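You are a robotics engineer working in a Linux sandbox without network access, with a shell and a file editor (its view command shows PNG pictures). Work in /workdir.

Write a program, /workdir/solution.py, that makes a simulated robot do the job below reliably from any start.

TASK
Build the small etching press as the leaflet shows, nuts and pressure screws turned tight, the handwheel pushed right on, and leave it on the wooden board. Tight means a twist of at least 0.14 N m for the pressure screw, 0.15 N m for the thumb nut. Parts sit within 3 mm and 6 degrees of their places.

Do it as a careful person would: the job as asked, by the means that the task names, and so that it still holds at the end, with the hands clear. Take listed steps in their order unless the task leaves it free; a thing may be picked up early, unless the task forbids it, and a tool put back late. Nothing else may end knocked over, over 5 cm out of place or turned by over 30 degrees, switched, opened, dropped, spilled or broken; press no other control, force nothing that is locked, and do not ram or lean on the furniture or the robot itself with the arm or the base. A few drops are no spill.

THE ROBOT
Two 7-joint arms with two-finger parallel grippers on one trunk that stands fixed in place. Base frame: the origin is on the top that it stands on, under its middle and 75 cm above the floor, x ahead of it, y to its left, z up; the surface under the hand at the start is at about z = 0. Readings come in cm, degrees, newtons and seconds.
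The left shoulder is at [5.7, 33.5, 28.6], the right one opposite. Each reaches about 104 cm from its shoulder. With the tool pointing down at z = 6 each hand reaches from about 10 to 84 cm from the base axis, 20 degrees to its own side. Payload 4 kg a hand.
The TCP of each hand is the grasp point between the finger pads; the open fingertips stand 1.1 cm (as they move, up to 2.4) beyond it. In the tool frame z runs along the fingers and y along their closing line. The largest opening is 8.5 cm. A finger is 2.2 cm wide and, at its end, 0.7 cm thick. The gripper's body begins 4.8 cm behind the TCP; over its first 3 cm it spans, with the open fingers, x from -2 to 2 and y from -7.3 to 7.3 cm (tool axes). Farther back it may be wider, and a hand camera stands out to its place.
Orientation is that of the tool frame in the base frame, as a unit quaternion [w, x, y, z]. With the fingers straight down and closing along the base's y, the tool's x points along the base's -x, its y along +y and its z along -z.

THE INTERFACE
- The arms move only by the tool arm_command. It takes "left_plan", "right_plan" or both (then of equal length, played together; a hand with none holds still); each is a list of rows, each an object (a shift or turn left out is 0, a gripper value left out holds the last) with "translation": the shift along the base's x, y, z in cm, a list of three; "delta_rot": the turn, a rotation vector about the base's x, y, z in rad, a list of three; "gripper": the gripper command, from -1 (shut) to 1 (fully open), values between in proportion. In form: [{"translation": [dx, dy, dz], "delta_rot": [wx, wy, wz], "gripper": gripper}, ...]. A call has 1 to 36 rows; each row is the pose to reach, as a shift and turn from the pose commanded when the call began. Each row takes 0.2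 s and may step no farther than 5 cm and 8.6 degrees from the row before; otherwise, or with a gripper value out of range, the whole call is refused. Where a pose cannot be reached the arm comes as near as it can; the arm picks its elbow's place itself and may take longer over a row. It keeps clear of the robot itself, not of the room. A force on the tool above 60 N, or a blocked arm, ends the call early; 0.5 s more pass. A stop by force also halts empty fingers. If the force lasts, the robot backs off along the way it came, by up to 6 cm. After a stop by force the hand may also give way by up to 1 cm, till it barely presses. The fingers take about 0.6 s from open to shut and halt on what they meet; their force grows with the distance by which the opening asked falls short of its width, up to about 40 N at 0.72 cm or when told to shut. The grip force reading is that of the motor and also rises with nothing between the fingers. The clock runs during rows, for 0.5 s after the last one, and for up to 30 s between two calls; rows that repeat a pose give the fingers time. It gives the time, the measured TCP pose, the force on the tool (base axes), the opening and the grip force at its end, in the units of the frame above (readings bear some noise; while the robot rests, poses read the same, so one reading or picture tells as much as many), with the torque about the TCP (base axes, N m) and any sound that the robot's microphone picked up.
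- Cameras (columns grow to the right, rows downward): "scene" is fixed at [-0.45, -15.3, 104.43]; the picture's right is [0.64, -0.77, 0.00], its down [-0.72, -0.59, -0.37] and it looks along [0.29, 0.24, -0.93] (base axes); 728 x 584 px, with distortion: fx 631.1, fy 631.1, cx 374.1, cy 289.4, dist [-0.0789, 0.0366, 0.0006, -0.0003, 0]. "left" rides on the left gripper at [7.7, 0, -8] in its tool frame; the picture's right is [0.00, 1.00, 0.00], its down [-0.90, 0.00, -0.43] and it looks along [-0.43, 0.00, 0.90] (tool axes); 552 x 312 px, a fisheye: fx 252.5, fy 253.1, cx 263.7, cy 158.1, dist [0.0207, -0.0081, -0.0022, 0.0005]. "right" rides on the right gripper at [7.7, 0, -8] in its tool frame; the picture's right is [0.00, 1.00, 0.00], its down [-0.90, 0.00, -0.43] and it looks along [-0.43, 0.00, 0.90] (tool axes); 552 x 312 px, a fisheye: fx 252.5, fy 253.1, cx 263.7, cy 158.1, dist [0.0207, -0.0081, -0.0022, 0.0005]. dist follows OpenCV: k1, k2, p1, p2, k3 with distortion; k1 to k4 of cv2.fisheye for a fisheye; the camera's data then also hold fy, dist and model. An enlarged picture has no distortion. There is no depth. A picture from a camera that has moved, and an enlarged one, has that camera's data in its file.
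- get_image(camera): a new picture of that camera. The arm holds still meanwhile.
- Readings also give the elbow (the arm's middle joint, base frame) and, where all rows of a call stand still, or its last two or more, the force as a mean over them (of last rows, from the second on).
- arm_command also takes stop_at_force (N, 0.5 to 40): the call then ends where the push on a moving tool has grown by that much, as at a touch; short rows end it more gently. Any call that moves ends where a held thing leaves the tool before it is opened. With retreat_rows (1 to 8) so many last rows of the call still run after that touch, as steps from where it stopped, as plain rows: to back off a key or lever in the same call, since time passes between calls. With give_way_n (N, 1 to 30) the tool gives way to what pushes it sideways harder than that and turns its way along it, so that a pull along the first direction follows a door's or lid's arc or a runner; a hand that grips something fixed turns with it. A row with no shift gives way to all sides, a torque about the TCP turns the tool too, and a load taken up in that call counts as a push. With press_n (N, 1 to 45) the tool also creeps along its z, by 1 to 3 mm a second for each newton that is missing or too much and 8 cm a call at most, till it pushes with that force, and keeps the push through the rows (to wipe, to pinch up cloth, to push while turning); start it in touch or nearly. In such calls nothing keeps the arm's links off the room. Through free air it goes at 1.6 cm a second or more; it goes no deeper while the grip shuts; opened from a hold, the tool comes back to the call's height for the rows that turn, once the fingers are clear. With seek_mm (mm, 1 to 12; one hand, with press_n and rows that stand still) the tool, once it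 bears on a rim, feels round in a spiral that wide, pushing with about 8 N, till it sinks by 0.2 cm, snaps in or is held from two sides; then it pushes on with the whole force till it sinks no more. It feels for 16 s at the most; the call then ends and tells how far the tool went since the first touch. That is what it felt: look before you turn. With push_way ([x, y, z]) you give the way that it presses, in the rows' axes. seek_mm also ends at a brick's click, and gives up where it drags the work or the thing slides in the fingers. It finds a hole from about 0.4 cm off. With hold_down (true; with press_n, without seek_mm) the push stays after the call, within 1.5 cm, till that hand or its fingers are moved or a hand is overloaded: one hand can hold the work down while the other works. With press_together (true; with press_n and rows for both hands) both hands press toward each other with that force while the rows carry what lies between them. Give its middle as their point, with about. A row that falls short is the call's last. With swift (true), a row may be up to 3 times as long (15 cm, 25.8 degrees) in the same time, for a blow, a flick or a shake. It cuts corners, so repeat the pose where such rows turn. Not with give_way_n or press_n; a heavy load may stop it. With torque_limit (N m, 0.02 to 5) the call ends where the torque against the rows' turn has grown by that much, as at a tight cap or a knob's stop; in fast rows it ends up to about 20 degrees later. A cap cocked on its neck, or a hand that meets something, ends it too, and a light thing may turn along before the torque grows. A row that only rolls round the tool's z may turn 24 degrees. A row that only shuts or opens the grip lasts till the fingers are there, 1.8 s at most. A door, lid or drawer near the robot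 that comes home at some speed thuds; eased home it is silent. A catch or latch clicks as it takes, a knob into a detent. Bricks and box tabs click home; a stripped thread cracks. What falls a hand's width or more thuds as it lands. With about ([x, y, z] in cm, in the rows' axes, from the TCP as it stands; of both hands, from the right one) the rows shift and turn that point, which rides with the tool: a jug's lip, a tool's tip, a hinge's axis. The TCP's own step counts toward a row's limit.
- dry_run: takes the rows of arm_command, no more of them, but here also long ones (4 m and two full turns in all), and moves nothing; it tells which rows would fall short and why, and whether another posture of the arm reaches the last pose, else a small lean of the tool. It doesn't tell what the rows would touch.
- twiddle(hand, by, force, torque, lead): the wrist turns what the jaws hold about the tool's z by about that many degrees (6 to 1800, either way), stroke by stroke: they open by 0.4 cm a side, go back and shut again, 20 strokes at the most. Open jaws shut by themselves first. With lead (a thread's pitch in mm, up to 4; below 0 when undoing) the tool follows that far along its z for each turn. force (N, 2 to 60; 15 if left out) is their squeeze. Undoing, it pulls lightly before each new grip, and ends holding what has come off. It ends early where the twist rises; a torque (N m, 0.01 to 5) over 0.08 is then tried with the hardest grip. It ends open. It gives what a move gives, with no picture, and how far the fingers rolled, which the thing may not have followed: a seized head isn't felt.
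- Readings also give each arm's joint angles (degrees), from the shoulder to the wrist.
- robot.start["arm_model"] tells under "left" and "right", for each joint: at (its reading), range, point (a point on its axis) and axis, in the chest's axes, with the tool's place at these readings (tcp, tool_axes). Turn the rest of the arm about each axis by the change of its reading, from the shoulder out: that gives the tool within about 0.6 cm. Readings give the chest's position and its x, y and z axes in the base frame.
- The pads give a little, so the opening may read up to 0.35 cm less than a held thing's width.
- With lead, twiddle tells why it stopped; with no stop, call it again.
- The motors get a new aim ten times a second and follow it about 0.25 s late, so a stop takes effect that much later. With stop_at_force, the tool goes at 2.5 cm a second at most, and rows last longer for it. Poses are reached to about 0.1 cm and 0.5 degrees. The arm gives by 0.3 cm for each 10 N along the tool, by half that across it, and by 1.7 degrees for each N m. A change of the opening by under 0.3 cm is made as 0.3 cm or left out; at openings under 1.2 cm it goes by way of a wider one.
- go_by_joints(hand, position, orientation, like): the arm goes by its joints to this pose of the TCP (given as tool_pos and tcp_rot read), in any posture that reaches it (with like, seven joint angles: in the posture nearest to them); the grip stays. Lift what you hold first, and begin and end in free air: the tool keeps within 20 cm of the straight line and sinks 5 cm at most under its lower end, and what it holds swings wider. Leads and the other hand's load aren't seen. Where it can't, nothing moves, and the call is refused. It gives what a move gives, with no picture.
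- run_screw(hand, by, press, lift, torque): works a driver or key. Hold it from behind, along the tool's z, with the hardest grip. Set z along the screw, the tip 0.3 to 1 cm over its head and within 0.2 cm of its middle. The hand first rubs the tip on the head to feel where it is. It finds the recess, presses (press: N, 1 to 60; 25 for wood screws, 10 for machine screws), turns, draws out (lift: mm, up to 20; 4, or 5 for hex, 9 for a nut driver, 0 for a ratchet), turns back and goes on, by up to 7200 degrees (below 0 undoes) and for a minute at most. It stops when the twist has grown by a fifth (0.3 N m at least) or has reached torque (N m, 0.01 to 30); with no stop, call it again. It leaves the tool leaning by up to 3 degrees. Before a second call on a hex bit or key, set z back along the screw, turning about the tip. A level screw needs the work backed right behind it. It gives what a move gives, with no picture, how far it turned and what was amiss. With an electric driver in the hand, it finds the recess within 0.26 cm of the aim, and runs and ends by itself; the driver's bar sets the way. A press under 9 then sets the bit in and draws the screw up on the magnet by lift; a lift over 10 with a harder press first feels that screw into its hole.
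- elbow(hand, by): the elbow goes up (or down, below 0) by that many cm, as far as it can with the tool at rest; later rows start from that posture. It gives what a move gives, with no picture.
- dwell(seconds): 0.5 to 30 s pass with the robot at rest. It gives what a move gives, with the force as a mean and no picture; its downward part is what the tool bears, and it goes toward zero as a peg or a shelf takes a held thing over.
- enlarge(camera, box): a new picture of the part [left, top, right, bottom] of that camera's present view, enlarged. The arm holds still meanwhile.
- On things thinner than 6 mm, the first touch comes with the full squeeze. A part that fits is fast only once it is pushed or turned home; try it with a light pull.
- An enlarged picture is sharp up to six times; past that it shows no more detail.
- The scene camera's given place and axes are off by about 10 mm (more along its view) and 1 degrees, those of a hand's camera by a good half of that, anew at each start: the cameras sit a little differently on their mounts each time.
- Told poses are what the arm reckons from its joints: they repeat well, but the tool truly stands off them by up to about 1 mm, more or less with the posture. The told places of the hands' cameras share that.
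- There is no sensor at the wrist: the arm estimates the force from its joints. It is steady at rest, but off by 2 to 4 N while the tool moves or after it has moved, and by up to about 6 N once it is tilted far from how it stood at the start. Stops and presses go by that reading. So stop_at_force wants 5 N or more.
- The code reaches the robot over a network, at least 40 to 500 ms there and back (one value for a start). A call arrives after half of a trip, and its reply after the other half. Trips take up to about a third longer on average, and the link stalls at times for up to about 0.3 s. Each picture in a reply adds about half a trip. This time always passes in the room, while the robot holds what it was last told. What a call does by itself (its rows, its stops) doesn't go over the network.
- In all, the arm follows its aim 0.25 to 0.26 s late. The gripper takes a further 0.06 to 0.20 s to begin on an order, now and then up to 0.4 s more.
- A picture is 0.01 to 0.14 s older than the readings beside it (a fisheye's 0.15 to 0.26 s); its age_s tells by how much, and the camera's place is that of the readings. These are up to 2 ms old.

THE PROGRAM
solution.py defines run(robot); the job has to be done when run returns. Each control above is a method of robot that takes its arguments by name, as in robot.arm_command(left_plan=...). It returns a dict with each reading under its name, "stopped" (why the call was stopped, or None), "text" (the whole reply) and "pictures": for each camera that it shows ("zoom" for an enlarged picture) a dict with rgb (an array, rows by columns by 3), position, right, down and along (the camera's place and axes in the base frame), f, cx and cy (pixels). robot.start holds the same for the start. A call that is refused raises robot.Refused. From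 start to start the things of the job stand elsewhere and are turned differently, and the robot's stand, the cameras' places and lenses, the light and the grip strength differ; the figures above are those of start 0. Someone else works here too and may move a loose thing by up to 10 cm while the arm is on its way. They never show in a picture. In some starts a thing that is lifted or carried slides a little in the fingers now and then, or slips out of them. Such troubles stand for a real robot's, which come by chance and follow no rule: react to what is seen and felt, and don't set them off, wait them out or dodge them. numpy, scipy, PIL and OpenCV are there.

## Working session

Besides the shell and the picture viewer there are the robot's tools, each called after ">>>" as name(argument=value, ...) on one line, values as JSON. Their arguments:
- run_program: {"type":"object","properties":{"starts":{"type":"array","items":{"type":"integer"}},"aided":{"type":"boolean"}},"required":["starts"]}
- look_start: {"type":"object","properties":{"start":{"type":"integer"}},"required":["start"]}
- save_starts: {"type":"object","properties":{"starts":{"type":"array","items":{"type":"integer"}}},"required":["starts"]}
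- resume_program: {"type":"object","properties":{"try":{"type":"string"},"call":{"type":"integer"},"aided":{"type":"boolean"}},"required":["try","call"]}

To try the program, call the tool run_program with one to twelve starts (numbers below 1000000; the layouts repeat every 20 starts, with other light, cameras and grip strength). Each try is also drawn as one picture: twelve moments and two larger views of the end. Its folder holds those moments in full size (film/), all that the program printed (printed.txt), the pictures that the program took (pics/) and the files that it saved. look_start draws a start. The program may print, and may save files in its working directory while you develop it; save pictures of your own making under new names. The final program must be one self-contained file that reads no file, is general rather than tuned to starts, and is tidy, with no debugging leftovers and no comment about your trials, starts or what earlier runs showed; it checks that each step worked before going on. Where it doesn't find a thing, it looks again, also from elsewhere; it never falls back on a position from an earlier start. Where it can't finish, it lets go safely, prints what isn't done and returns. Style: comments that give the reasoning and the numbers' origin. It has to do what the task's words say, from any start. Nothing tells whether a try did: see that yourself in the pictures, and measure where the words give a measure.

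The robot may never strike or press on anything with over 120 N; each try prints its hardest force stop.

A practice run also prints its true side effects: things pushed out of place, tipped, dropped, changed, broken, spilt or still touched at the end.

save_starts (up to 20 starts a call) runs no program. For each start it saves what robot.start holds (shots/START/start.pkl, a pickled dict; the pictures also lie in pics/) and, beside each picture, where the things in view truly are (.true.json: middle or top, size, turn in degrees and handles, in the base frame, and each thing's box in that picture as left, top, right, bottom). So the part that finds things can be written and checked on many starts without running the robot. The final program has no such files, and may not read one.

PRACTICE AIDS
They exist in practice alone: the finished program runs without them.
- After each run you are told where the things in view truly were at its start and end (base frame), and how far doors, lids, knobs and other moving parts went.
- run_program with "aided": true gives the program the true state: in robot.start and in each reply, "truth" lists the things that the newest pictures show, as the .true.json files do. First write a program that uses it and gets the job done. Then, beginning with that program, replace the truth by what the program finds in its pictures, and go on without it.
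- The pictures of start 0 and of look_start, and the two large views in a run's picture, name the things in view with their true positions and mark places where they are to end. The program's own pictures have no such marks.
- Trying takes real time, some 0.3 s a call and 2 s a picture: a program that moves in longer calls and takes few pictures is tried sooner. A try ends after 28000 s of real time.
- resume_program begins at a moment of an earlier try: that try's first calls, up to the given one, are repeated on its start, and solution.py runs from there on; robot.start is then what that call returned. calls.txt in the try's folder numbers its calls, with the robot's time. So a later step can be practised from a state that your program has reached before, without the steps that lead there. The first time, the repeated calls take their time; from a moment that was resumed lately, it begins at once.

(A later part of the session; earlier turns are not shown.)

View /workdir/runs/022_start63/film.png

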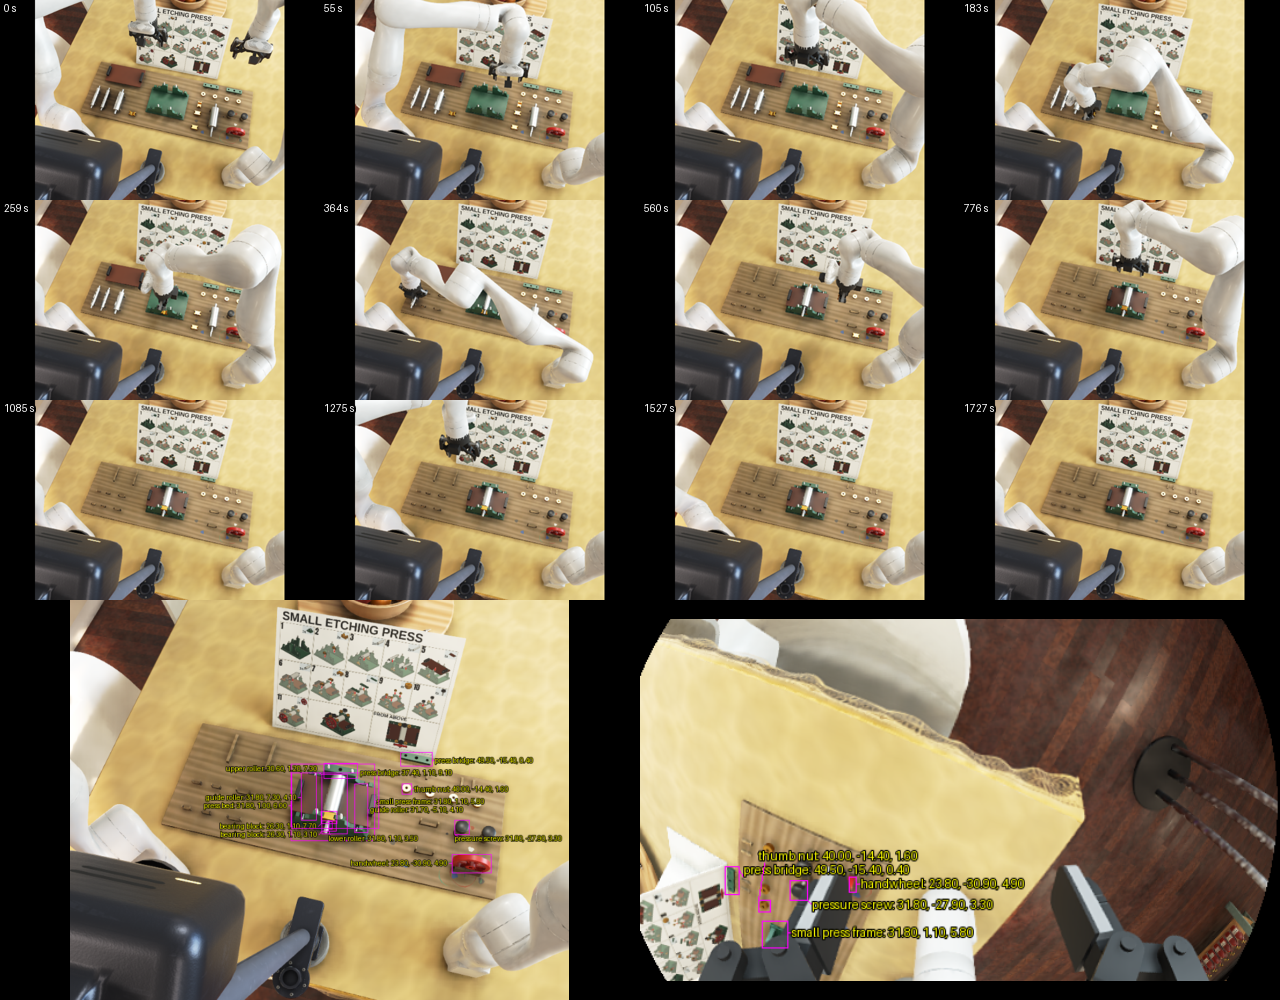

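```bash
cd /workdir && ls && wc -l src/* && cat dev/build.sh && cat src/g_job.py
```

```text
__pycache__
dev
pics
runs
shots
solution.py
src
src_014
src_016
src_020
src_022
start0
   82 src/a_base.py
  106 src/b_shape.py
   81 src/c_kit.py
  169 src/d_vision.py
  189 src/e_arm.py
   98 src/e_kinds.py
  383 src/f_bench.py
  608 src/g_job.py
   11 src/z_run.py
 1727 total
#!/bin/bash
# usage: dev/build.sh [extra dev file ...]; with no argument the final program
cd /workdir
if [ $# -eq 0 ]; then cat src/[a-z]_*.py | grep -vE '^\s*(if .*: )?(log|st)\(' > solution.py; else cat src/[a-y]_*.py "$@" > solution.py; fi
python3 -m py_compile solution.py && wc -l solution.py
# ----------------------------------------------------------------------------------------------
# The job
# ----------------------------------------------------------------------------------------------

TWIST = 0.3  # N m: twice what is asked for, since the arm only reckons a twist from its joints
LEAST_TWIST = 0.16  # N m, just over what is asked for: a weak grip slips on a nut at about 0.2
SLACK = 1.2  # cm: how much wider than a part the fingers come down round it


class Step:
    """A part's place, in the frame's axes. Going along way, the part meets a rim entry cm before
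    its place and is let go of short cm before it, or up to early cm sooner if the hand has no room.
    Later it is set right if it is over play cm off. On a detour it may go on to settle otherwise."""

    def __init__(self, name, seat, entry, short=0.0, early=0.0, play=0.2, grips=None, pitch=0.0,
                 way=(0, 0, -1), settled=None):
        self.kind, self.seat, self.entry, self.short, self.early = KINDS[name], seat, entry, short, early
        self.grips, self.play, self.pitch = grips or self.kind.grips, play, pitch
        self.way, self.sideways = np.array(way, float), not way[2]
        self.part, self.tight = Part(self.kind, seat if settled is None else settled), not pitch
        self.spread = [.15, .15, .15, 1, 1, 5 if pitch else 1]

    def before(self, distance):
        return shift(*-distance * self.way) @ self.seat

    def lacking(self, pose):
        """How far a pose in the frame still lies before the place."""
        return (self.seat - pose)[:3, 3] @ self.way


def leaflet():
    """The steps in the leaflet's order. Heights follow from the stack: slot floor 1.4, block 0.7
    under the journal, lower roller 2.6 + 1.4, bed 0.6, upper roller 1.8, cheeks 7.8, bridge 0.8.
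    The threads are M6 and M8; they take hold about six turns before they are home."""
    sides = (5.5, -5.5)
    return ([Step('bearing block', shift(x, 0, 2.2), 6.4, early=3.5) for x in sides]
            + [Step('lower roller', shift(z=2.6), 5.7)]
            + [Step('guide roller', shift(0, y, 3.2), 1.7) for y in (-6.2, 6.2)]
            + [Step('bed', shift(z=4.0), 5.7, play=0.14), Step('upper roller', shift(z=6.4), 1.9, play=0.3)]
            + [Step('bearing block', shift(x, 0, 6.8) @ UPSIDE_DOWN, 1.8, 1.3, grips=[TOP_GRIP]) for x in sides]
            + [Step('bridge', shift(x, 0, 8.2), 1.9) for x in sides]
            + [Step('thumb nut', shift(x, y, 8.64), 1.06, 0.6, pitch=1.0) for x in sides for y in (2.7, -2.7)]
            + [Step('pressure screw', shift(x, 0, 7.7), 0.9, 0.75, pitch=1.25) for x in sides]
            + [Step('handwheel', shift(-7.7, 0, 6.4), 2.4, 1.2, way=(1, 0, 0))])


class Plan:
    """Which arm takes which part with which grip to a step's place, and how early it lets go.
    take and put are the tool's poses at both ends; put_turn picks among the equal places."""

    def __init__(self, step, arm, grip, part, take, put, put_turn, short, cost):
        self.step, self.arm, self.grip, self.part = step, arm, grip, part
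        self.take, self.put, self.put_turn, self.short, self.cost = take, put, put_turn, short, cost


class Job(Bench):
    def __init__(self, robot):
        super().__init__(robot)
        self.carried = None  # the plan of the part in the hand
        self.failed = []  # tool poses that were not got to; others are tried before them

    def prepare(self):
        self.wake()
        self.find_frame(self.arms[0])
        for arm in self.arms:
            if self.busy is not None:
                self.park(self.busy)
            self.busy = arm
            if not (self.calibrate(arm) or self.calibrate(arm)):
                raise GiveUp(f'the {arm.side} camera could not be set true')
        self.find_board(self.busy)
        self.survey(*KINDS.values())
        self.holders = [(part.kind, part.pose @ inv(part.kind.stowed[0])) for part in self.loose if part.kind.holder]

    # Choosing what to do

    def failures(self, tool):
        return sum(norm(tool - other) < 0.4 for other in self.failed)

    def takes(self, arm, grip, part):
        """The tool's poses in which it can take the part, each after its strain."""
        tools = [part.pose @ each @ grip.pose for each in part.kind.turns]
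        strains = [self.strain(arm, tool, (grip.width, min(WIDEST, grip.width + SLACK)), self.obstacles(part), 0.05)
                   for tool in tools]
        return [(strain, tool) for strain, tool in zip(strains, tools)
                if strain is not None and self.failures(tool) < 2]

    def puts(self, arm, grip, step, part):
        """The tool's poses in which it can let go at the step's place, with what leads to them."""
        found = []
        for put_turn in step.kind.turns:
            def tool(distance):
                return self.frame @ step.before(distance) @ put_turn @ grip.pose

            if self.strain(arm, tool(step.entry + 1.2), (grip.width,), [], 0) is None:
                continue
            for short in step.short + np.arange(0, step.early + 0.1, 0.5):
                # A hand that leans in the frame gets more room, since it is judged less well.
                strain = self.strain(arm, tool(short), (grip.width, min(WIDEST, grip.width + 0.8)),
                                     self.obstacles(part), 0.25 if step.early and grip.lean else 0.02)
                if strain is not None:
                    found.append((strain, tool(short), put_turn, short))
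                    break
        return found

    def plan(self, step, parts):
        """The easiest way to bring one of these parts to the step's place, or None."""
        plans = []
        for arm, grip in itertools.product(self.arms, step.grips):
            puts = self.puts(arm, grip, step, parts[0]) if parts else []
            for part in parts if puts else []:
                takes = self.takes(arm, grip, part)
                for (strain, take), (more, put, put_turn, short) in itertools.product(takes, puts):
                    # Turning costs time, and swings a long part about.
                    cost = (strain + more + 0.7 * (arm is not self.busy)
                            + norm(turn_of(put @ inv(take))) / 1000 * (2 + step.kind.shape.radius)
                            + 2 * self.failures(take) + 2 * self.failures(put))
                    plans.append(Plan(step, arm, grip, part, take, put, put_turn, short, cost))
        return min(plans, key=lambda plan: plan.cost, default=None)

    def places(self, part, in_holder):
        """Where the part can be laid down: in an empty holder, or on the freest spots of the board."""
        kind = part.kind
        if in_holder:
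            return [pose @ each for other, pose in self.holders for each in (UPRIGHT, HALF_ROUND)
                    if other is kind and not self.taken(kind.shape, pose @ kind.stowed[0])]
        spots = apply(self.board, box(range(-11, 12), range(-35, 36), (0.5,)))
        gaps = np.min([shape.distance(apply(inv(pose), spots)) for shape, pose in self.obstacles(part)], axis=0)
        chosen = []
        for k in np.argsort(-gaps):
            if gaps[k] > kind.shape.radius + 0.5 and all(norm(spots[k] - spot) > 7 for spot in chosen):
                chosen.append(spots[k])
        return [shift(*spot[:2], BOARD) @ turn(z=yaw) for spot in chosen[:5] for yaw in range(0, 360, 30)]

    def layings(self, part, rest, in_holder):
        """The grips with which the part can be taken and laid down in this rest, best first; each
        with the part's pose when it is let go of, and when it has settled."""
        kind, found = part.kind, []
        for grip in kind.pinches:
            held = settled = min((rest @ each for each in kind.turns), key=lambda pose: lean_of(pose @ grip.pose))
            if lean_of(held @ grip.pose) > 30 and not in_holder:
                # It falls the last 15 degrees by itself: a nut, the least steady, rights itself from 27.
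                axis = np.cross((held @ grip.pose)[:3, 2], (0, 0, -1))
                held = grounded(kind.shape, turn(*15 * axis / (norm(axis) + 1e-9)) @ held)
            leans = [min(lean_of(part.pose @ each @ grip.pose) for each in kind.turns), lean_of(held @ grip.pose)]
            lowest = apply(held @ grip.pose, hand_shape(round(grip.width, 1)).corners)[:, 2].min()
            if max(leans) < MOST_LEAN and lowest > 0.1:
                # The place to lay it down can be chosen, so the greater lean had better be there.
                found.append((leans[0] + leans[1] / 2 - 60 * grip.past, grip, held, settled))
        found.sort(key=lambda laying: laying[0])
        return (laying[1:] for laying in found if any(self.takes(arm, laying[1], part) for arm in self.arms))

    def detour(self, step, part, only_tipping=False):
        """A plan to lay a part down again that lies the wrong way up or in a tight place, or None.
        Held with the hand leaning one way and let go with it leaning the other, it tips over by
        a quarter turn; so one that lies upside down takes two detours."""
        kind = part.kind

        def askew(pose):
            return round(kind.askew(pose, step.seat) / 90)

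        def leads_on(plan):
            before, part.pose = part.pose, self.frame @ plan.step.part.pose
            onward = self.plan(step, [part]) or self.detour(step, part, only_tipping=True)
            part.pose = before
            return onward is not None

        for rest in sorted(kind.stowed * bool(kind.holder) + kind.rests, key=askew):
            if askew(rest) + only_tipping > askew(part.pose):
                break
            in_holder = bool(kind.holder) and rest is kind.stowed[0]
            entry = kind.holder.corners[:, 2].max() if in_holder else 0.5
            places = [inv(self.frame) @ place for place in self.places(part, in_holder)]
            for grip, held, settled in itertools.islice(self.layings(part, rest, in_holder), 12 if in_holder else 4):
                plans = [self.plan(Step(kind.name, place @ held, entry, grips=[grip], settled=place @ settled), [part])
                         for place in places]
                for plan in sorted(filter(None, plans), key=lambda plan: plan.cost)[:4]:
                    if leads_on(plan):
                        return plan
        return None

    def choose(self, step):
        """The next plan toward the step: straight to its place if a part lies fit for that."""
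        parts = sorted((part for part in self.loose if part.kind is step.kind),
                       key=lambda part: part.kind.askew(part.pose, step.seat))
        return self.plan(step, parts) or next(filter(None, (self.detour(step, part) for part in parts)), None)

    # Taking a part up

    def fetch(self, plan):
        """Looks closely at the plan's part and takes it up. Whether it is in the hand."""
        arm, part, grip = plan.arm, plan.part, plan.grip
        self.travel(arm, self.raised(arm, plan.take, 7), WIDEST)
        picture = arm.look(padded(part.shape, part.pose, 1.5))
        pose, _ = self.identify(part.kind, picture, part.pose[:3, 3], 1.5, part)
        if pose is None:
            log('gone', picture)
            self.phantoms.append(part.pose[:3, 3])
            self.survey(part.kind)
            return False
        log('take', picture, part.shape, pose)
        part.pose = pose
        take = min((pose @ each @ grip.pose for each in part.kind.turns),
                   key=lambda tool: norm(turn_of(tool @ inv(plan.take))))
        # A part that lies otherwise than was thought needs a new plan.
        if norm(turn_of(take @ inv(plan.take))) > 15 or norm((take - plan.take)[:3, 3]) > 0.8:
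            return False
        if not self.take(arm, take, grip, SLACK):
            return False
        self.loose.remove(part)
        self.carried, plan.take = plan, take
        arm.move(shift(z=3) @ arm.pose, step=1)
        return True

    def take(self, arm, tool, grip, slack):
        """Down round the part, with the fingers that much wider, and shut. Whether they have it."""
        opening = min(WIDEST, grip.width + slack)
        if not arm.move(shift(z=4) @ tool, opening) and arm.settle(shift(z=2.5) @ tool, 0.08):
            arm.move(tool, step=1, stop_at_force=10)
        if arm.pose[2, 3] > tool[2, 3] + 0.3:
            self.failed.append(tool)
        elif abs(arm.grip(0) - grip.width) < 0.25:
            st(arm, 'shut')
            arm.holding = grip.width
            return True
        st(arm, 'missed')
        arm.grip(opening)
        arm.move(shift(z=4) @ arm.pose, step=1)
        return False

    def let_go(self, arm, width):
        """The fingers first stay close for a moment, so that a roller comes to rest between them."""
        for slack in (0.35, 0.8):
            arm.grip(min(WIDEST, width + slack))
        arm.move(shift(z=max(5, 14 - arm.pose[2, 3])) @ arm.pose, step=1.5)

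    def put_back(self):
        """Sets the part in the hand down where it came from."""
        plan, self.carried = self.carried, None
        self.failed.append(plan.put)
        self.travel(plan.arm, shift(z=4) @ plan.take)
        plan.arm.move(plan.take, step=0.5, stop_at_force=8)
        self.let_go(plan.arm, plan.grip.width + 0.4)
        self.loose.append(plan.part)

    # Putting it in

    def in_hand(self, arm, shape, held):
        """The part's pose in the tool, or None. Between flat pads it can only slide along x and z
        and tip about y; the wheel may also roll."""
        picture = arm.look(padded(shape, arm.pose @ held, 1.0))
        pivot = arm.pose @ shift(z=tip_depth(arm.opening) - 0.5)

        def fitted(x, z, tip, reach):
            slid = nudged(pivot, [x, 0, z, 0, tip, 0]) @ inv(pivot) @ arm.pose @ held
            return best_of(fit(shape, picture, slid @ turn(x=roll), [.2, .05, .2, 5 if shape is WHEEL else .5, 2, .5],
                               reach, self.things(), pivot) for roll in ((0, -8, 8) if shape is WHEEL else (0,)))

        # With a short reach the fit can't stray to the edges of things in the background.
        pose, match = best_of(fitted(x, 0, 0, reach) for x, reach in ((0, .3), (0, .1), (-.1, .1), (.1, .1)))
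        if match < 0.85:
            slides = itertools.product((0, -.4, .4), (0, .4, .8), (0, -8, 8))
            slid, better = best_of(fitted(*slide, .3) for slide in slides)
            pose, match = (slid, better) if better > match + 0.05 else (pose, match)
< truncated lines 294-360 >
...rm, f'sought {lacking():.2f}')

        # Level with its shaft, the wheel would be hidden by the pressure screw's knob.
        hover = shift(z=5 if step.sideways else 0.3)
        self.travel(arm, hover @ tool(step.entry + 1.2))
        for _ in range(4):
            held, before = self.in_hand(arm, step.kind.shape, held), frame
            if held is None or norm(turn_of(held @ plan.grip.pose)) > 20:
                return False
            if in_frame:
                frame = self.aim(arm, step, [(step.kind.shape, arm.pose @ held)])
            if norm((frame - before)[:3, 3]) > 1:
                self.travel(arm, hover @ tool(step.entry + 1.2))
                continue
            way = frame[:3, :3] @ step.way
            for distance in (0.9, 0.5):
                arm.move(tool(step.entry + distance))
            if not arm.settle(tool(step.entry + 0.2), 0.025, way):
                return False
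            log('off', (arm.pose - tool(step.entry + 0.2))[:3, 3], turn_of(arm.pose @ inv(tool(0))))
            with self.backed(arm) if step.sideways else contextlib.nullcontext(8) as force:
                push(force)
            if lacking() < plan.short + (0.18 if step.pitch else 0.5 if step.sideways else 0.35):
                return True
            # A part that sticks fast would take the press along, so it is left to be pushed home.
            if arm.move(tool(step.entry + 1.2), step=0.4, stop_at_force=14) and lacking() < step.entry - 0.2:
                return True
            arm.move(hover @ tool(step.entry + 1.2))
        return False

    def press_down(self, arm, step):
        """An upper block drops the last bit by itself, and may hang on its journal; a bridge may jam
        on its studs. The shut fingers press it home, a little outward to miss the roller's barrel."""
        top = apply(self.frame, step.seat[:3, 3] * (1.05, 1, 1))
        top[2] += step.kind.shape.bounds[:, 2].max() + tip_depth(0)
        tool = min((tool_pose(*top, yaw_of(self.frame) + yaw) for yaw in (90, -90)),
                   key=lambda tool: (arm.solve(tool) is None, norm(turn_of(tool @ inv(arm.pose)))))
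        if norm(turn_of(tool @ inv(arm.pose))) > 30:
            self.travel(arm, shift(z=5) @ tool, 0)
        arm.move(shift(z=2.5) @ tool, 0)
        arm.move(shift(z=-0.5) @ tool, step=0.4, stop_at_force=10)
        st(arm, f'pressed {arm.pose[2, 3] - top[2]:.2f}')
        arm.move(shift(z=5) @ tool, step=1.5)

    def tighten(self, arm, step, lacking):
        """Turns a nut or screw down, two turns at a time, till it stands at its place and the full
        twist turns it no further. Where the fingers slip sooner, it has to bear the least twist.
        Whether it got there."""
        facings = []
        for _ in range(14):
            # The flats repeat every 30 degrees, so it takes an odd number of 15 to see it follow.
            by = 15 + 30 * round(np.clip(lacking / step.pitch * 3600 - 60, 60, 690) / 30)
            rolled, tight = arm.twiddle(by, step.pitch, TWIST)
            lacking = max(0, lacking - rolled / 3600 * step.pitch)
            pose, match = self.measure(arm, step, (lacking, lacking + 0.25))
            if match < 0.6:
                return False
            lacking = max(0, step.lacking(pose))
            facings.append(yaw_of(pose))
            stood = len(facings) > 1 and abs(wrap(facings[-1] - facings[-2], 30)) < 5
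            st(arm, f'turned {by} {rolled} {tight} {lacking:.2f} {wrap(facings[-1], 30):.1f}')
            if stood and lacking < 0.12 and (
                    tight or abs(wrap(rolled, 30)) > 10 and arm.twiddle(45, step.pitch, LEAST_TWIST)[1]):
                return True
            # The strokes leave the hand a little askew.
            middle = apply(self.frame, (*pose[:2, 3], step.seat[2, 3] + lacking + step.grips[0].pose[2, 3]))
            arm.settle(tool_pose(*middle, yaw_of(arm.pose @ inv(DOWN))), 0.06)
        return False

    def find_flats(self, step):
        """Turns the wheel's place to suit the roller's hexagon: the hub has 4 degrees of play."""
        roller = next(part for part in self.built if part.shape is UPPER_ROLLER)
        arm, cameras = self.busy, []
        for _ in range(4):
            self.view(arm, HEX_END, self.frame @ roller.pose, roller, cameras)
            self.track_frame(arm)
            axle = self.frame @ roller.pose
            cameras.append(arm.pose @ arm.mount)
            picture = arm.look(padded(HEX_END, axle, 1))
            pose, match = best_of(fit(HEX_END, picture, axle @ turn(x=angle), [.1, .1, .05, 10, .1, .1], 0.15,
                                      self.things(roller), axle @ shift(-8)) for angle in (0, -20, 20))
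            log('hex', picture, HEX_END, pose, match, inv(self.frame) @ pose)
            if match > 0.75:
                phase = wrap(turn_of(inv(self.frame) @ pose)[0], 60)
                step.seat = step.part.pose = shift(*step.seat[:3, 3]) @ turn(x=phase)
                return
        raise GiveUp("the roller's hexagon is not to be seen")

    def push_on(self, arm, step, lacking):
        """The hand would meet the pressure screw's knob before the wheel is home. So the edges of
        the fingers, 6.4 cm apart, push its rim the rest of the way, up to a hard stop."""
        def tool(distance, grip):
            return self.frame @ shift(*step.before(distance)[:3, 3]) @ grip.pose

        grips = [Grip(6.4, (-.6 - 1.1, 0, -1), yaw, roll=roll) for yaw in (180, 0) for roll in (0, -20, 20)]
        strains = [[self.strain(arm, tool(distance, grip), (6.4,), self.obstacles(step.part), 0.1)
                    for distance in (0, lacking + 0.6)] for grip in grips]
        options = [(sum(pair) + norm(turn_of(tool(0, grip) @ inv(arm.pose))) / 100, k)
                   for k, (grip, pair) in enumerate(zip(grips, strains)) if None not in pair]
        if not options:
            raise GiveUp('the handwheel is out of reach')
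        grip = grips[min(options)[1]]
        self.travel(arm, shift(z=8) @ tool(lacking + 0.6, grip), 6.4)
        arm.move(tool(lacking + 0.6, grip), step=1, stop_at_force=10)
        with self.backed(arm) as force:
            # The arm gives by 1 cm for about 19 N this way, so it has to aim 2 cm past the place.
            arm.move(tool(-2.0, grip), step=0.15, stop_at_force=force)
            st(arm, f'pushed {(arm.pose - tool(0, grip))[:3, 3]}')
            arm.move(tool(lacking + 0.6, grip), step=1)
        arm.move(shift(z=8) @ arm.pose, step=2)

    # Checking it

    def measure(self, arm, step, distances):
        """The pose in the frame of the step's part, looked for at these distances before its
        place, and the share of its edges that match."""
        shape, seat = step.kind.shape, self.frame @ step.seat
        places = [self.frame @ step.before(distance) for distance in distances]
        picture = arm.look(np.vstack([padded(shape, place, 1.2) for place in places]))

        def fitted(guesses):
            return best_of(fit(shape, picture, guess, step.spread, 0.3, self.things(step.part),
                               shift(*guess[:3, 3]) @ turn(z=yaw_of(self.frame))) for guess in guesses)

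        # Nuts and screws may stand turned any way; their 12 flats repeat every 30 degrees.
        pose, match = fitted(place @ turn(z=angle) for place in places
                             for angle in ((0, 10, 20) if step.pitch else (0,)))
        if shape in (BED, GUIDE_ROLLER, UPPER_ROLLER):
            # These have room to roll or slide.
            found = scan(picture, shape, [shift(*-seat[:2, 3]) @ seat], seat[:3, 3], 3 if shape is BED else 1, 0.08)
            aside, better = fitted(guess for _, guess in found)
            pose, match = (aside, better) if better > match + 0.03 else (pose, match)
        log('measure', picture, shape, pose, match, inv(self.frame) @ pose @ inv(step.seat) @ shift(*step.seat[:3, 3]))
        return inv(self.frame) @ pose, match

    def locate(self, step, here):
        """The part's pose in the frame, or None. Where little of it shows, two views have to agree."""
        arm, cameras, doubtful = self.busy, [], []
        for attempt in range(4):
            if attempt or not here:
                self.view(arm, step.kind.shape, self.frame @ step.seat, step.part, cameras)
            elif arm.opening < WIDEST - 0.3:
                arm.grip(WIDEST)
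            cameras.append(arm.pose @ arm.mount)
            if self.track_frame(arm, [(step.kind.shape, self.frame @ step.seat)]):
                pose, match = self.measure(arm, step, np.arange(0, step.entry + 0.2, 0.4))
                if match > 0.65 or match > 0.5 and any(norm((pose - other)[:3, 3]) < 0.15 for other in doubtful):
                    return pose
                doubtful += [pose] * (match > 0.5)
        return None

    def reach_for(self, step, pose):
        """Grips a part that sits in the frame. Gives the grip and its pose on the part, or None."""
        options = []
        for arm, each, grip in itertools.product(self.arms, step.kind.turns, step.grips):
            strain = self.strain(arm, self.frame @ pose @ each @ grip.pose,
                                 (grip.width, min(WIDEST, grip.width + 0.8)), self.obstacles(step.part), 0.05)
            if strain is not None:
                options.append((strain + (arm is not self.busy), arm, each @ grip.pose, grip))
        if not options:
            return None
        _, arm, hold, grip = min(options, key=lambda option: option[0])
        tool = self.frame @ pose @ hold
        self.travel(arm, shift(z=max(5, 14 - tool[2, 3])) @ tool, min(WIDEST, grip.width + 0.8))
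        return (grip, hold) if self.take(arm, tool, grip, 0.8) else None

    def set_right(self, step, pose):
        """Brings a part that is in the frame, but not quite at its place, the rest of the way."""
        lacking = step.lacking(pose)
        if step.kind.shape is WHEEL:
            self.push_on(self.busy, step, lacking)
        elif step.grips[0] is TOP_GRIP or step.kind.shape is BRIDGE:
            self.press_down(self.busy, step)
        else:
            # What is seen of a small tilt is mostly error, so the hand comes square to the frame.
            square = turn(z=yaw_of(pose)) if step.pitch else shift(*-step.seat[:3, 3]) @ step.seat
            gripped = self.reach_for(step, shift(*pose[:3, 3]) @ square)
            if gripped and step.pitch:
                step.tight = self.tighten(self.busy, step, max(0, lacking))
            elif gripped:
                self.busy.move(self.frame @ step.seat @ gripped[1], step=0.3, stop_at_force=12)
            if gripped:
                self.let_go(self.busy, gripped[0].width)

    def check(self, step, here=True):
        """Sees that the part sits at its place, and sets it right if it is a little off. Whether
        it is in the frame at all."""
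        for attempt in range(5):
            pose = self.locate(step, here and not step.sideways)
            if pose is None:
                return False
            # One view gives a height to about 0.1 cm and a tilt to about 1 degree.
            aside = norm(np.cross((pose - step.seat)[:3, 3], step.way))
            errors = aside - step.play, step.lacking(pose) - 0.17, (step.kind.askew(pose, step.seat) - 3.5) / 20
            # The more often a part has been set right, the likelier the rest is the view's error.
            if step.tight and max(errors) < 0.05 * attempt:
                return True
            self.set_right(step, pose)
            here = True
        raise GiveUp(f'a {step.kind.name} does not go home')

    def attempt(self, step):
        """Moves one part, into the frame or on a detour. Whether the step is done."""
        plan = self.choose(step)
        if plan is None:
            self.failed = []
            self.survey(step.kind)
            return False
        log('plan', step.kind.name, plan.cost, plan.arm.side, plan.take @ inv(DOWN), plan.short, *(['DETOUR', self.frame @ plan.step.seat] * (plan.step is not step)))
        if not self.fetch(plan):
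            return False
        if not self.insert(plan, plan.step is step):
            self.put_back()
            return False
        self.carried = None
        if plan.step.pitch:
            step.tight = self.tighten(plan.arm, step, step.short)
        self.let_go(plan.arm, plan.grip.width)
        if plan.step is not step:
            self.loose.append(Part(step.kind, self.frame @ plan.step.part.pose))
            return False
        if plan.grip is TOP_GRIP:
            self.press_down(plan.arm, step)
        if self.check(step):
            return True
        self.survey(step.kind)
        return False

    def recover(self, step):
        """After a mishap: sets down what is still held, and looks where the parts are.
        Whether the step's part has fallen into its place."""
        arm = self.busy
        if self.carried and arm.grip(0) > 0.3:
            self.put_back()
        self.carried = None
        if norm((arm.pose - self.frame)[:2, 3]) < 12 and self.check(step, here=False):
            return True
        self.survey(step.kind)
        return False

    def do(self, step):
        if step.sideways:
            self.find_flats(step)
        troubled = False
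        for _ in range(16):
            try:
                if self.recover(step) if troubled else self.attempt(step):
                    self.built.append(step.part)
                    return
                troubled = False
            except (Mishap, self.robot.Refused) as mishap:
                st(self.busy, f'MISHAP {mishap}')
                print(f'{step.kind.name}: {mishap}; looking again')
                troubled = True
        raise GiveUp(f'a {step.kind.name} could not be put in')

    def build(self, steps):
        self.prepare()
        bed = next(step for step in steps if step.kind.shape is BED)
        for step in steps:
            st(self.busy, f'STEP {save_state(self, len(self.built))}')
            # The bed rolls at a touch until the first screw clamps it.
            if step.kind.shape is SCREW and self.built[-1].shape is NUT and not self.check(bed, here=False):
                raise GiveUp('the bed has left its place')
            self.do(step)
        if not self.check(bed, here=False) or self.level(self.frame[:3, 3]) != BOARD:
            raise GiveUp('the bed or the frame has left its place')

    def withdraw(self):
        """Sets down what is still held and takes the hands clear, as far as each of these goes."""
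        if self.carried:
            with contextlib.suppress(Mishap, self.robot.Refused):
                self.put_back()
        for arm in self.arms:
            with contextlib.suppress(Mishap, self.robot.Refused):
                if arm.pose[2, 3] < TRAVEL and arm.opening < WIDEST - 0.8:
                    self.let_go(arm, arm.opening)
                self.park(arm)
```

```bash
cd /workdir && sed -n 255,335p src/g_job.py
```

```text
            slid = nudged(pivot, [x, 0, z, 0, tip, 0]) @ inv(pivot) @ arm.pose @ held
            return best_of(fit(shape, picture, slid @ turn(x=roll), [.2, .05, .2, 5 if shape is WHEEL else .5, 2, .5],
                               reach, self.things(), pivot) for roll in ((0, -8, 8) if shape is WHEEL else (0,)))

        # With a short reach the fit can't stray to the edges of things in the background.
        pose, match = best_of(fitted(x, 0, 0, reach) for x, reach in ((0, .3), (0, .1), (-.1, .1), (.1, .1)))
        if match < 0.85:
            slides = itertools.product((0, -.4, .4), (0, .4, .8), (0, -8, 8))
            slid, better = best_of(fitted(*slide, .3) for slide in slides)
            pose, match = (slid, better) if better > match + 0.05 else (pose, match)
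        log('held', picture, shape, pose, match, 'slid', inv(pivot) @ pose @ inv(arm.pose @ held) @ pivot)
        return inv(arm.pose) @ pose if match > 0.5 else None

    def aim(self, arm, step, screens):
        """The step's place as the camera sees it from here. The part in the hand is seen from the
        same spot, so what is wrong with the camera's place drops out."""
        if not self.track_frame(arm, screens):
            # From higher up more of the board shows.
            self.swing(arm, self.raised(arm, arm.pose, 12))
            if not self.track_frame(arm):
                raise Mishap('the frame is not to be seen')
            return self.frame
        if step.kind.shape is not SCREW:
            return self.frame
        # A screw goes into the bridge's hole, and the bridge has 0.06 cm of play on its studs.
        bridge = min((part for part in self.built if part.shape is BRIDGE),
                     key=lambda part: norm(part.pose - step.seat))
        picture = arm.look(padded(BRIDGE, self.frame @ bridge.pose, 0.3))
        pose, match = fit(BRIDGE, picture, self.frame @ bridge.pose, [.05, .05, .01, .1, .1, .5], 0.15,
                          self.things(bridge)[1:] + screens)
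        log('bridge', picture, BRIDGE, pose, match, inv(self.frame) @ pose)
        return pose @ inv(bridge.pose) if match > 0.6 else self.frame

    @contextlib.contextmanager
    def backed(self, arm):
        """The hub may take more force than the 22 N at which the press slides on the board. So the
        other hand's shut fingers stand against the far end of the shaft, 6.8 cm from the middle,
        leaning clear of the screw's knob. Gives the force with which the wheel may be pushed."""
        helper = self.other(arm)
        stop = self.frame @ Grip(0, (6.8 + 1.03, 0, 5.9), 180, -20).pose
        away = self.frame[:3, 0]
        if self.strain(helper, shift(*away) @ stop, (0,), self.obstacles(), 0.3) is None:
            yield 20
            return
        self.reach(helper, shift(*away + (0, 0, 9)) @ stop, 0)
        helper.move(shift(*away) @ stop, step=1.5, stop_at_force=12)
        helper.move(shift(*-0.25 * away) @ stop, step=0.15, stop_at_force=6)
        st(helper, f'backed {(helper.pose - stop)[:3, 3]}')
        try:
            yield 38
        finally:
            st(helper, 'after')
            helper.move(shift(*away) @ stop, step=0.5)
            self.park(helper)

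    def insert(self, plan, in_frame):
        """Brings the part in till it is to be let go of. Whether it went in."""
        step, arm, held, frame = plan.step, plan.arm, inv(plan.grip.pose), self.frame

        def tool(distance):
            return frame @ step.before(distance) @ plan.put_turn @ inv(held)

        def lacking():
            return step.lacking(inv(frame) @ arm.pose @ held)

        def push(force):
            # The arm gives by about 0.4 till a thread is felt, and by 0.7 till the hub slides.
            end = plan.short - (0.4 if step.pitch else 0.7 if step.sideways else 0)
            pace = dict(step=0.15 if step.pitch or step.sideways else 0.3, stop_at_force=force)
            arm.move(tool(end), **pace)
            st(arm, f'in {lacking():.2f}')
            # In by half its way, or by 0.35 cm, a part is past the rim that it could have met;
            # the shaft's tip tapers for 0.4 cm more.
            if lacking() > step.entry - min(0.35, (step.entry - plan.short) / 2) - 0.4 * step.sideways:
                arm.play([{}] * 3, press_n=8, seek_mm=2, push_way=list(way))
                arm.move(shift(*way * (lacking() - end)) @ arm.pose, **pace)
                st(arm, f'sought {lacking():.2f}')

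        # Level with its shaft, the wheel would be hidden by the pressure screw's knob.
        hover = shift(z=5 if step.sideways else 0.3)
        self.travel(arm, hover @ tool(step.entry + 1.2))
```

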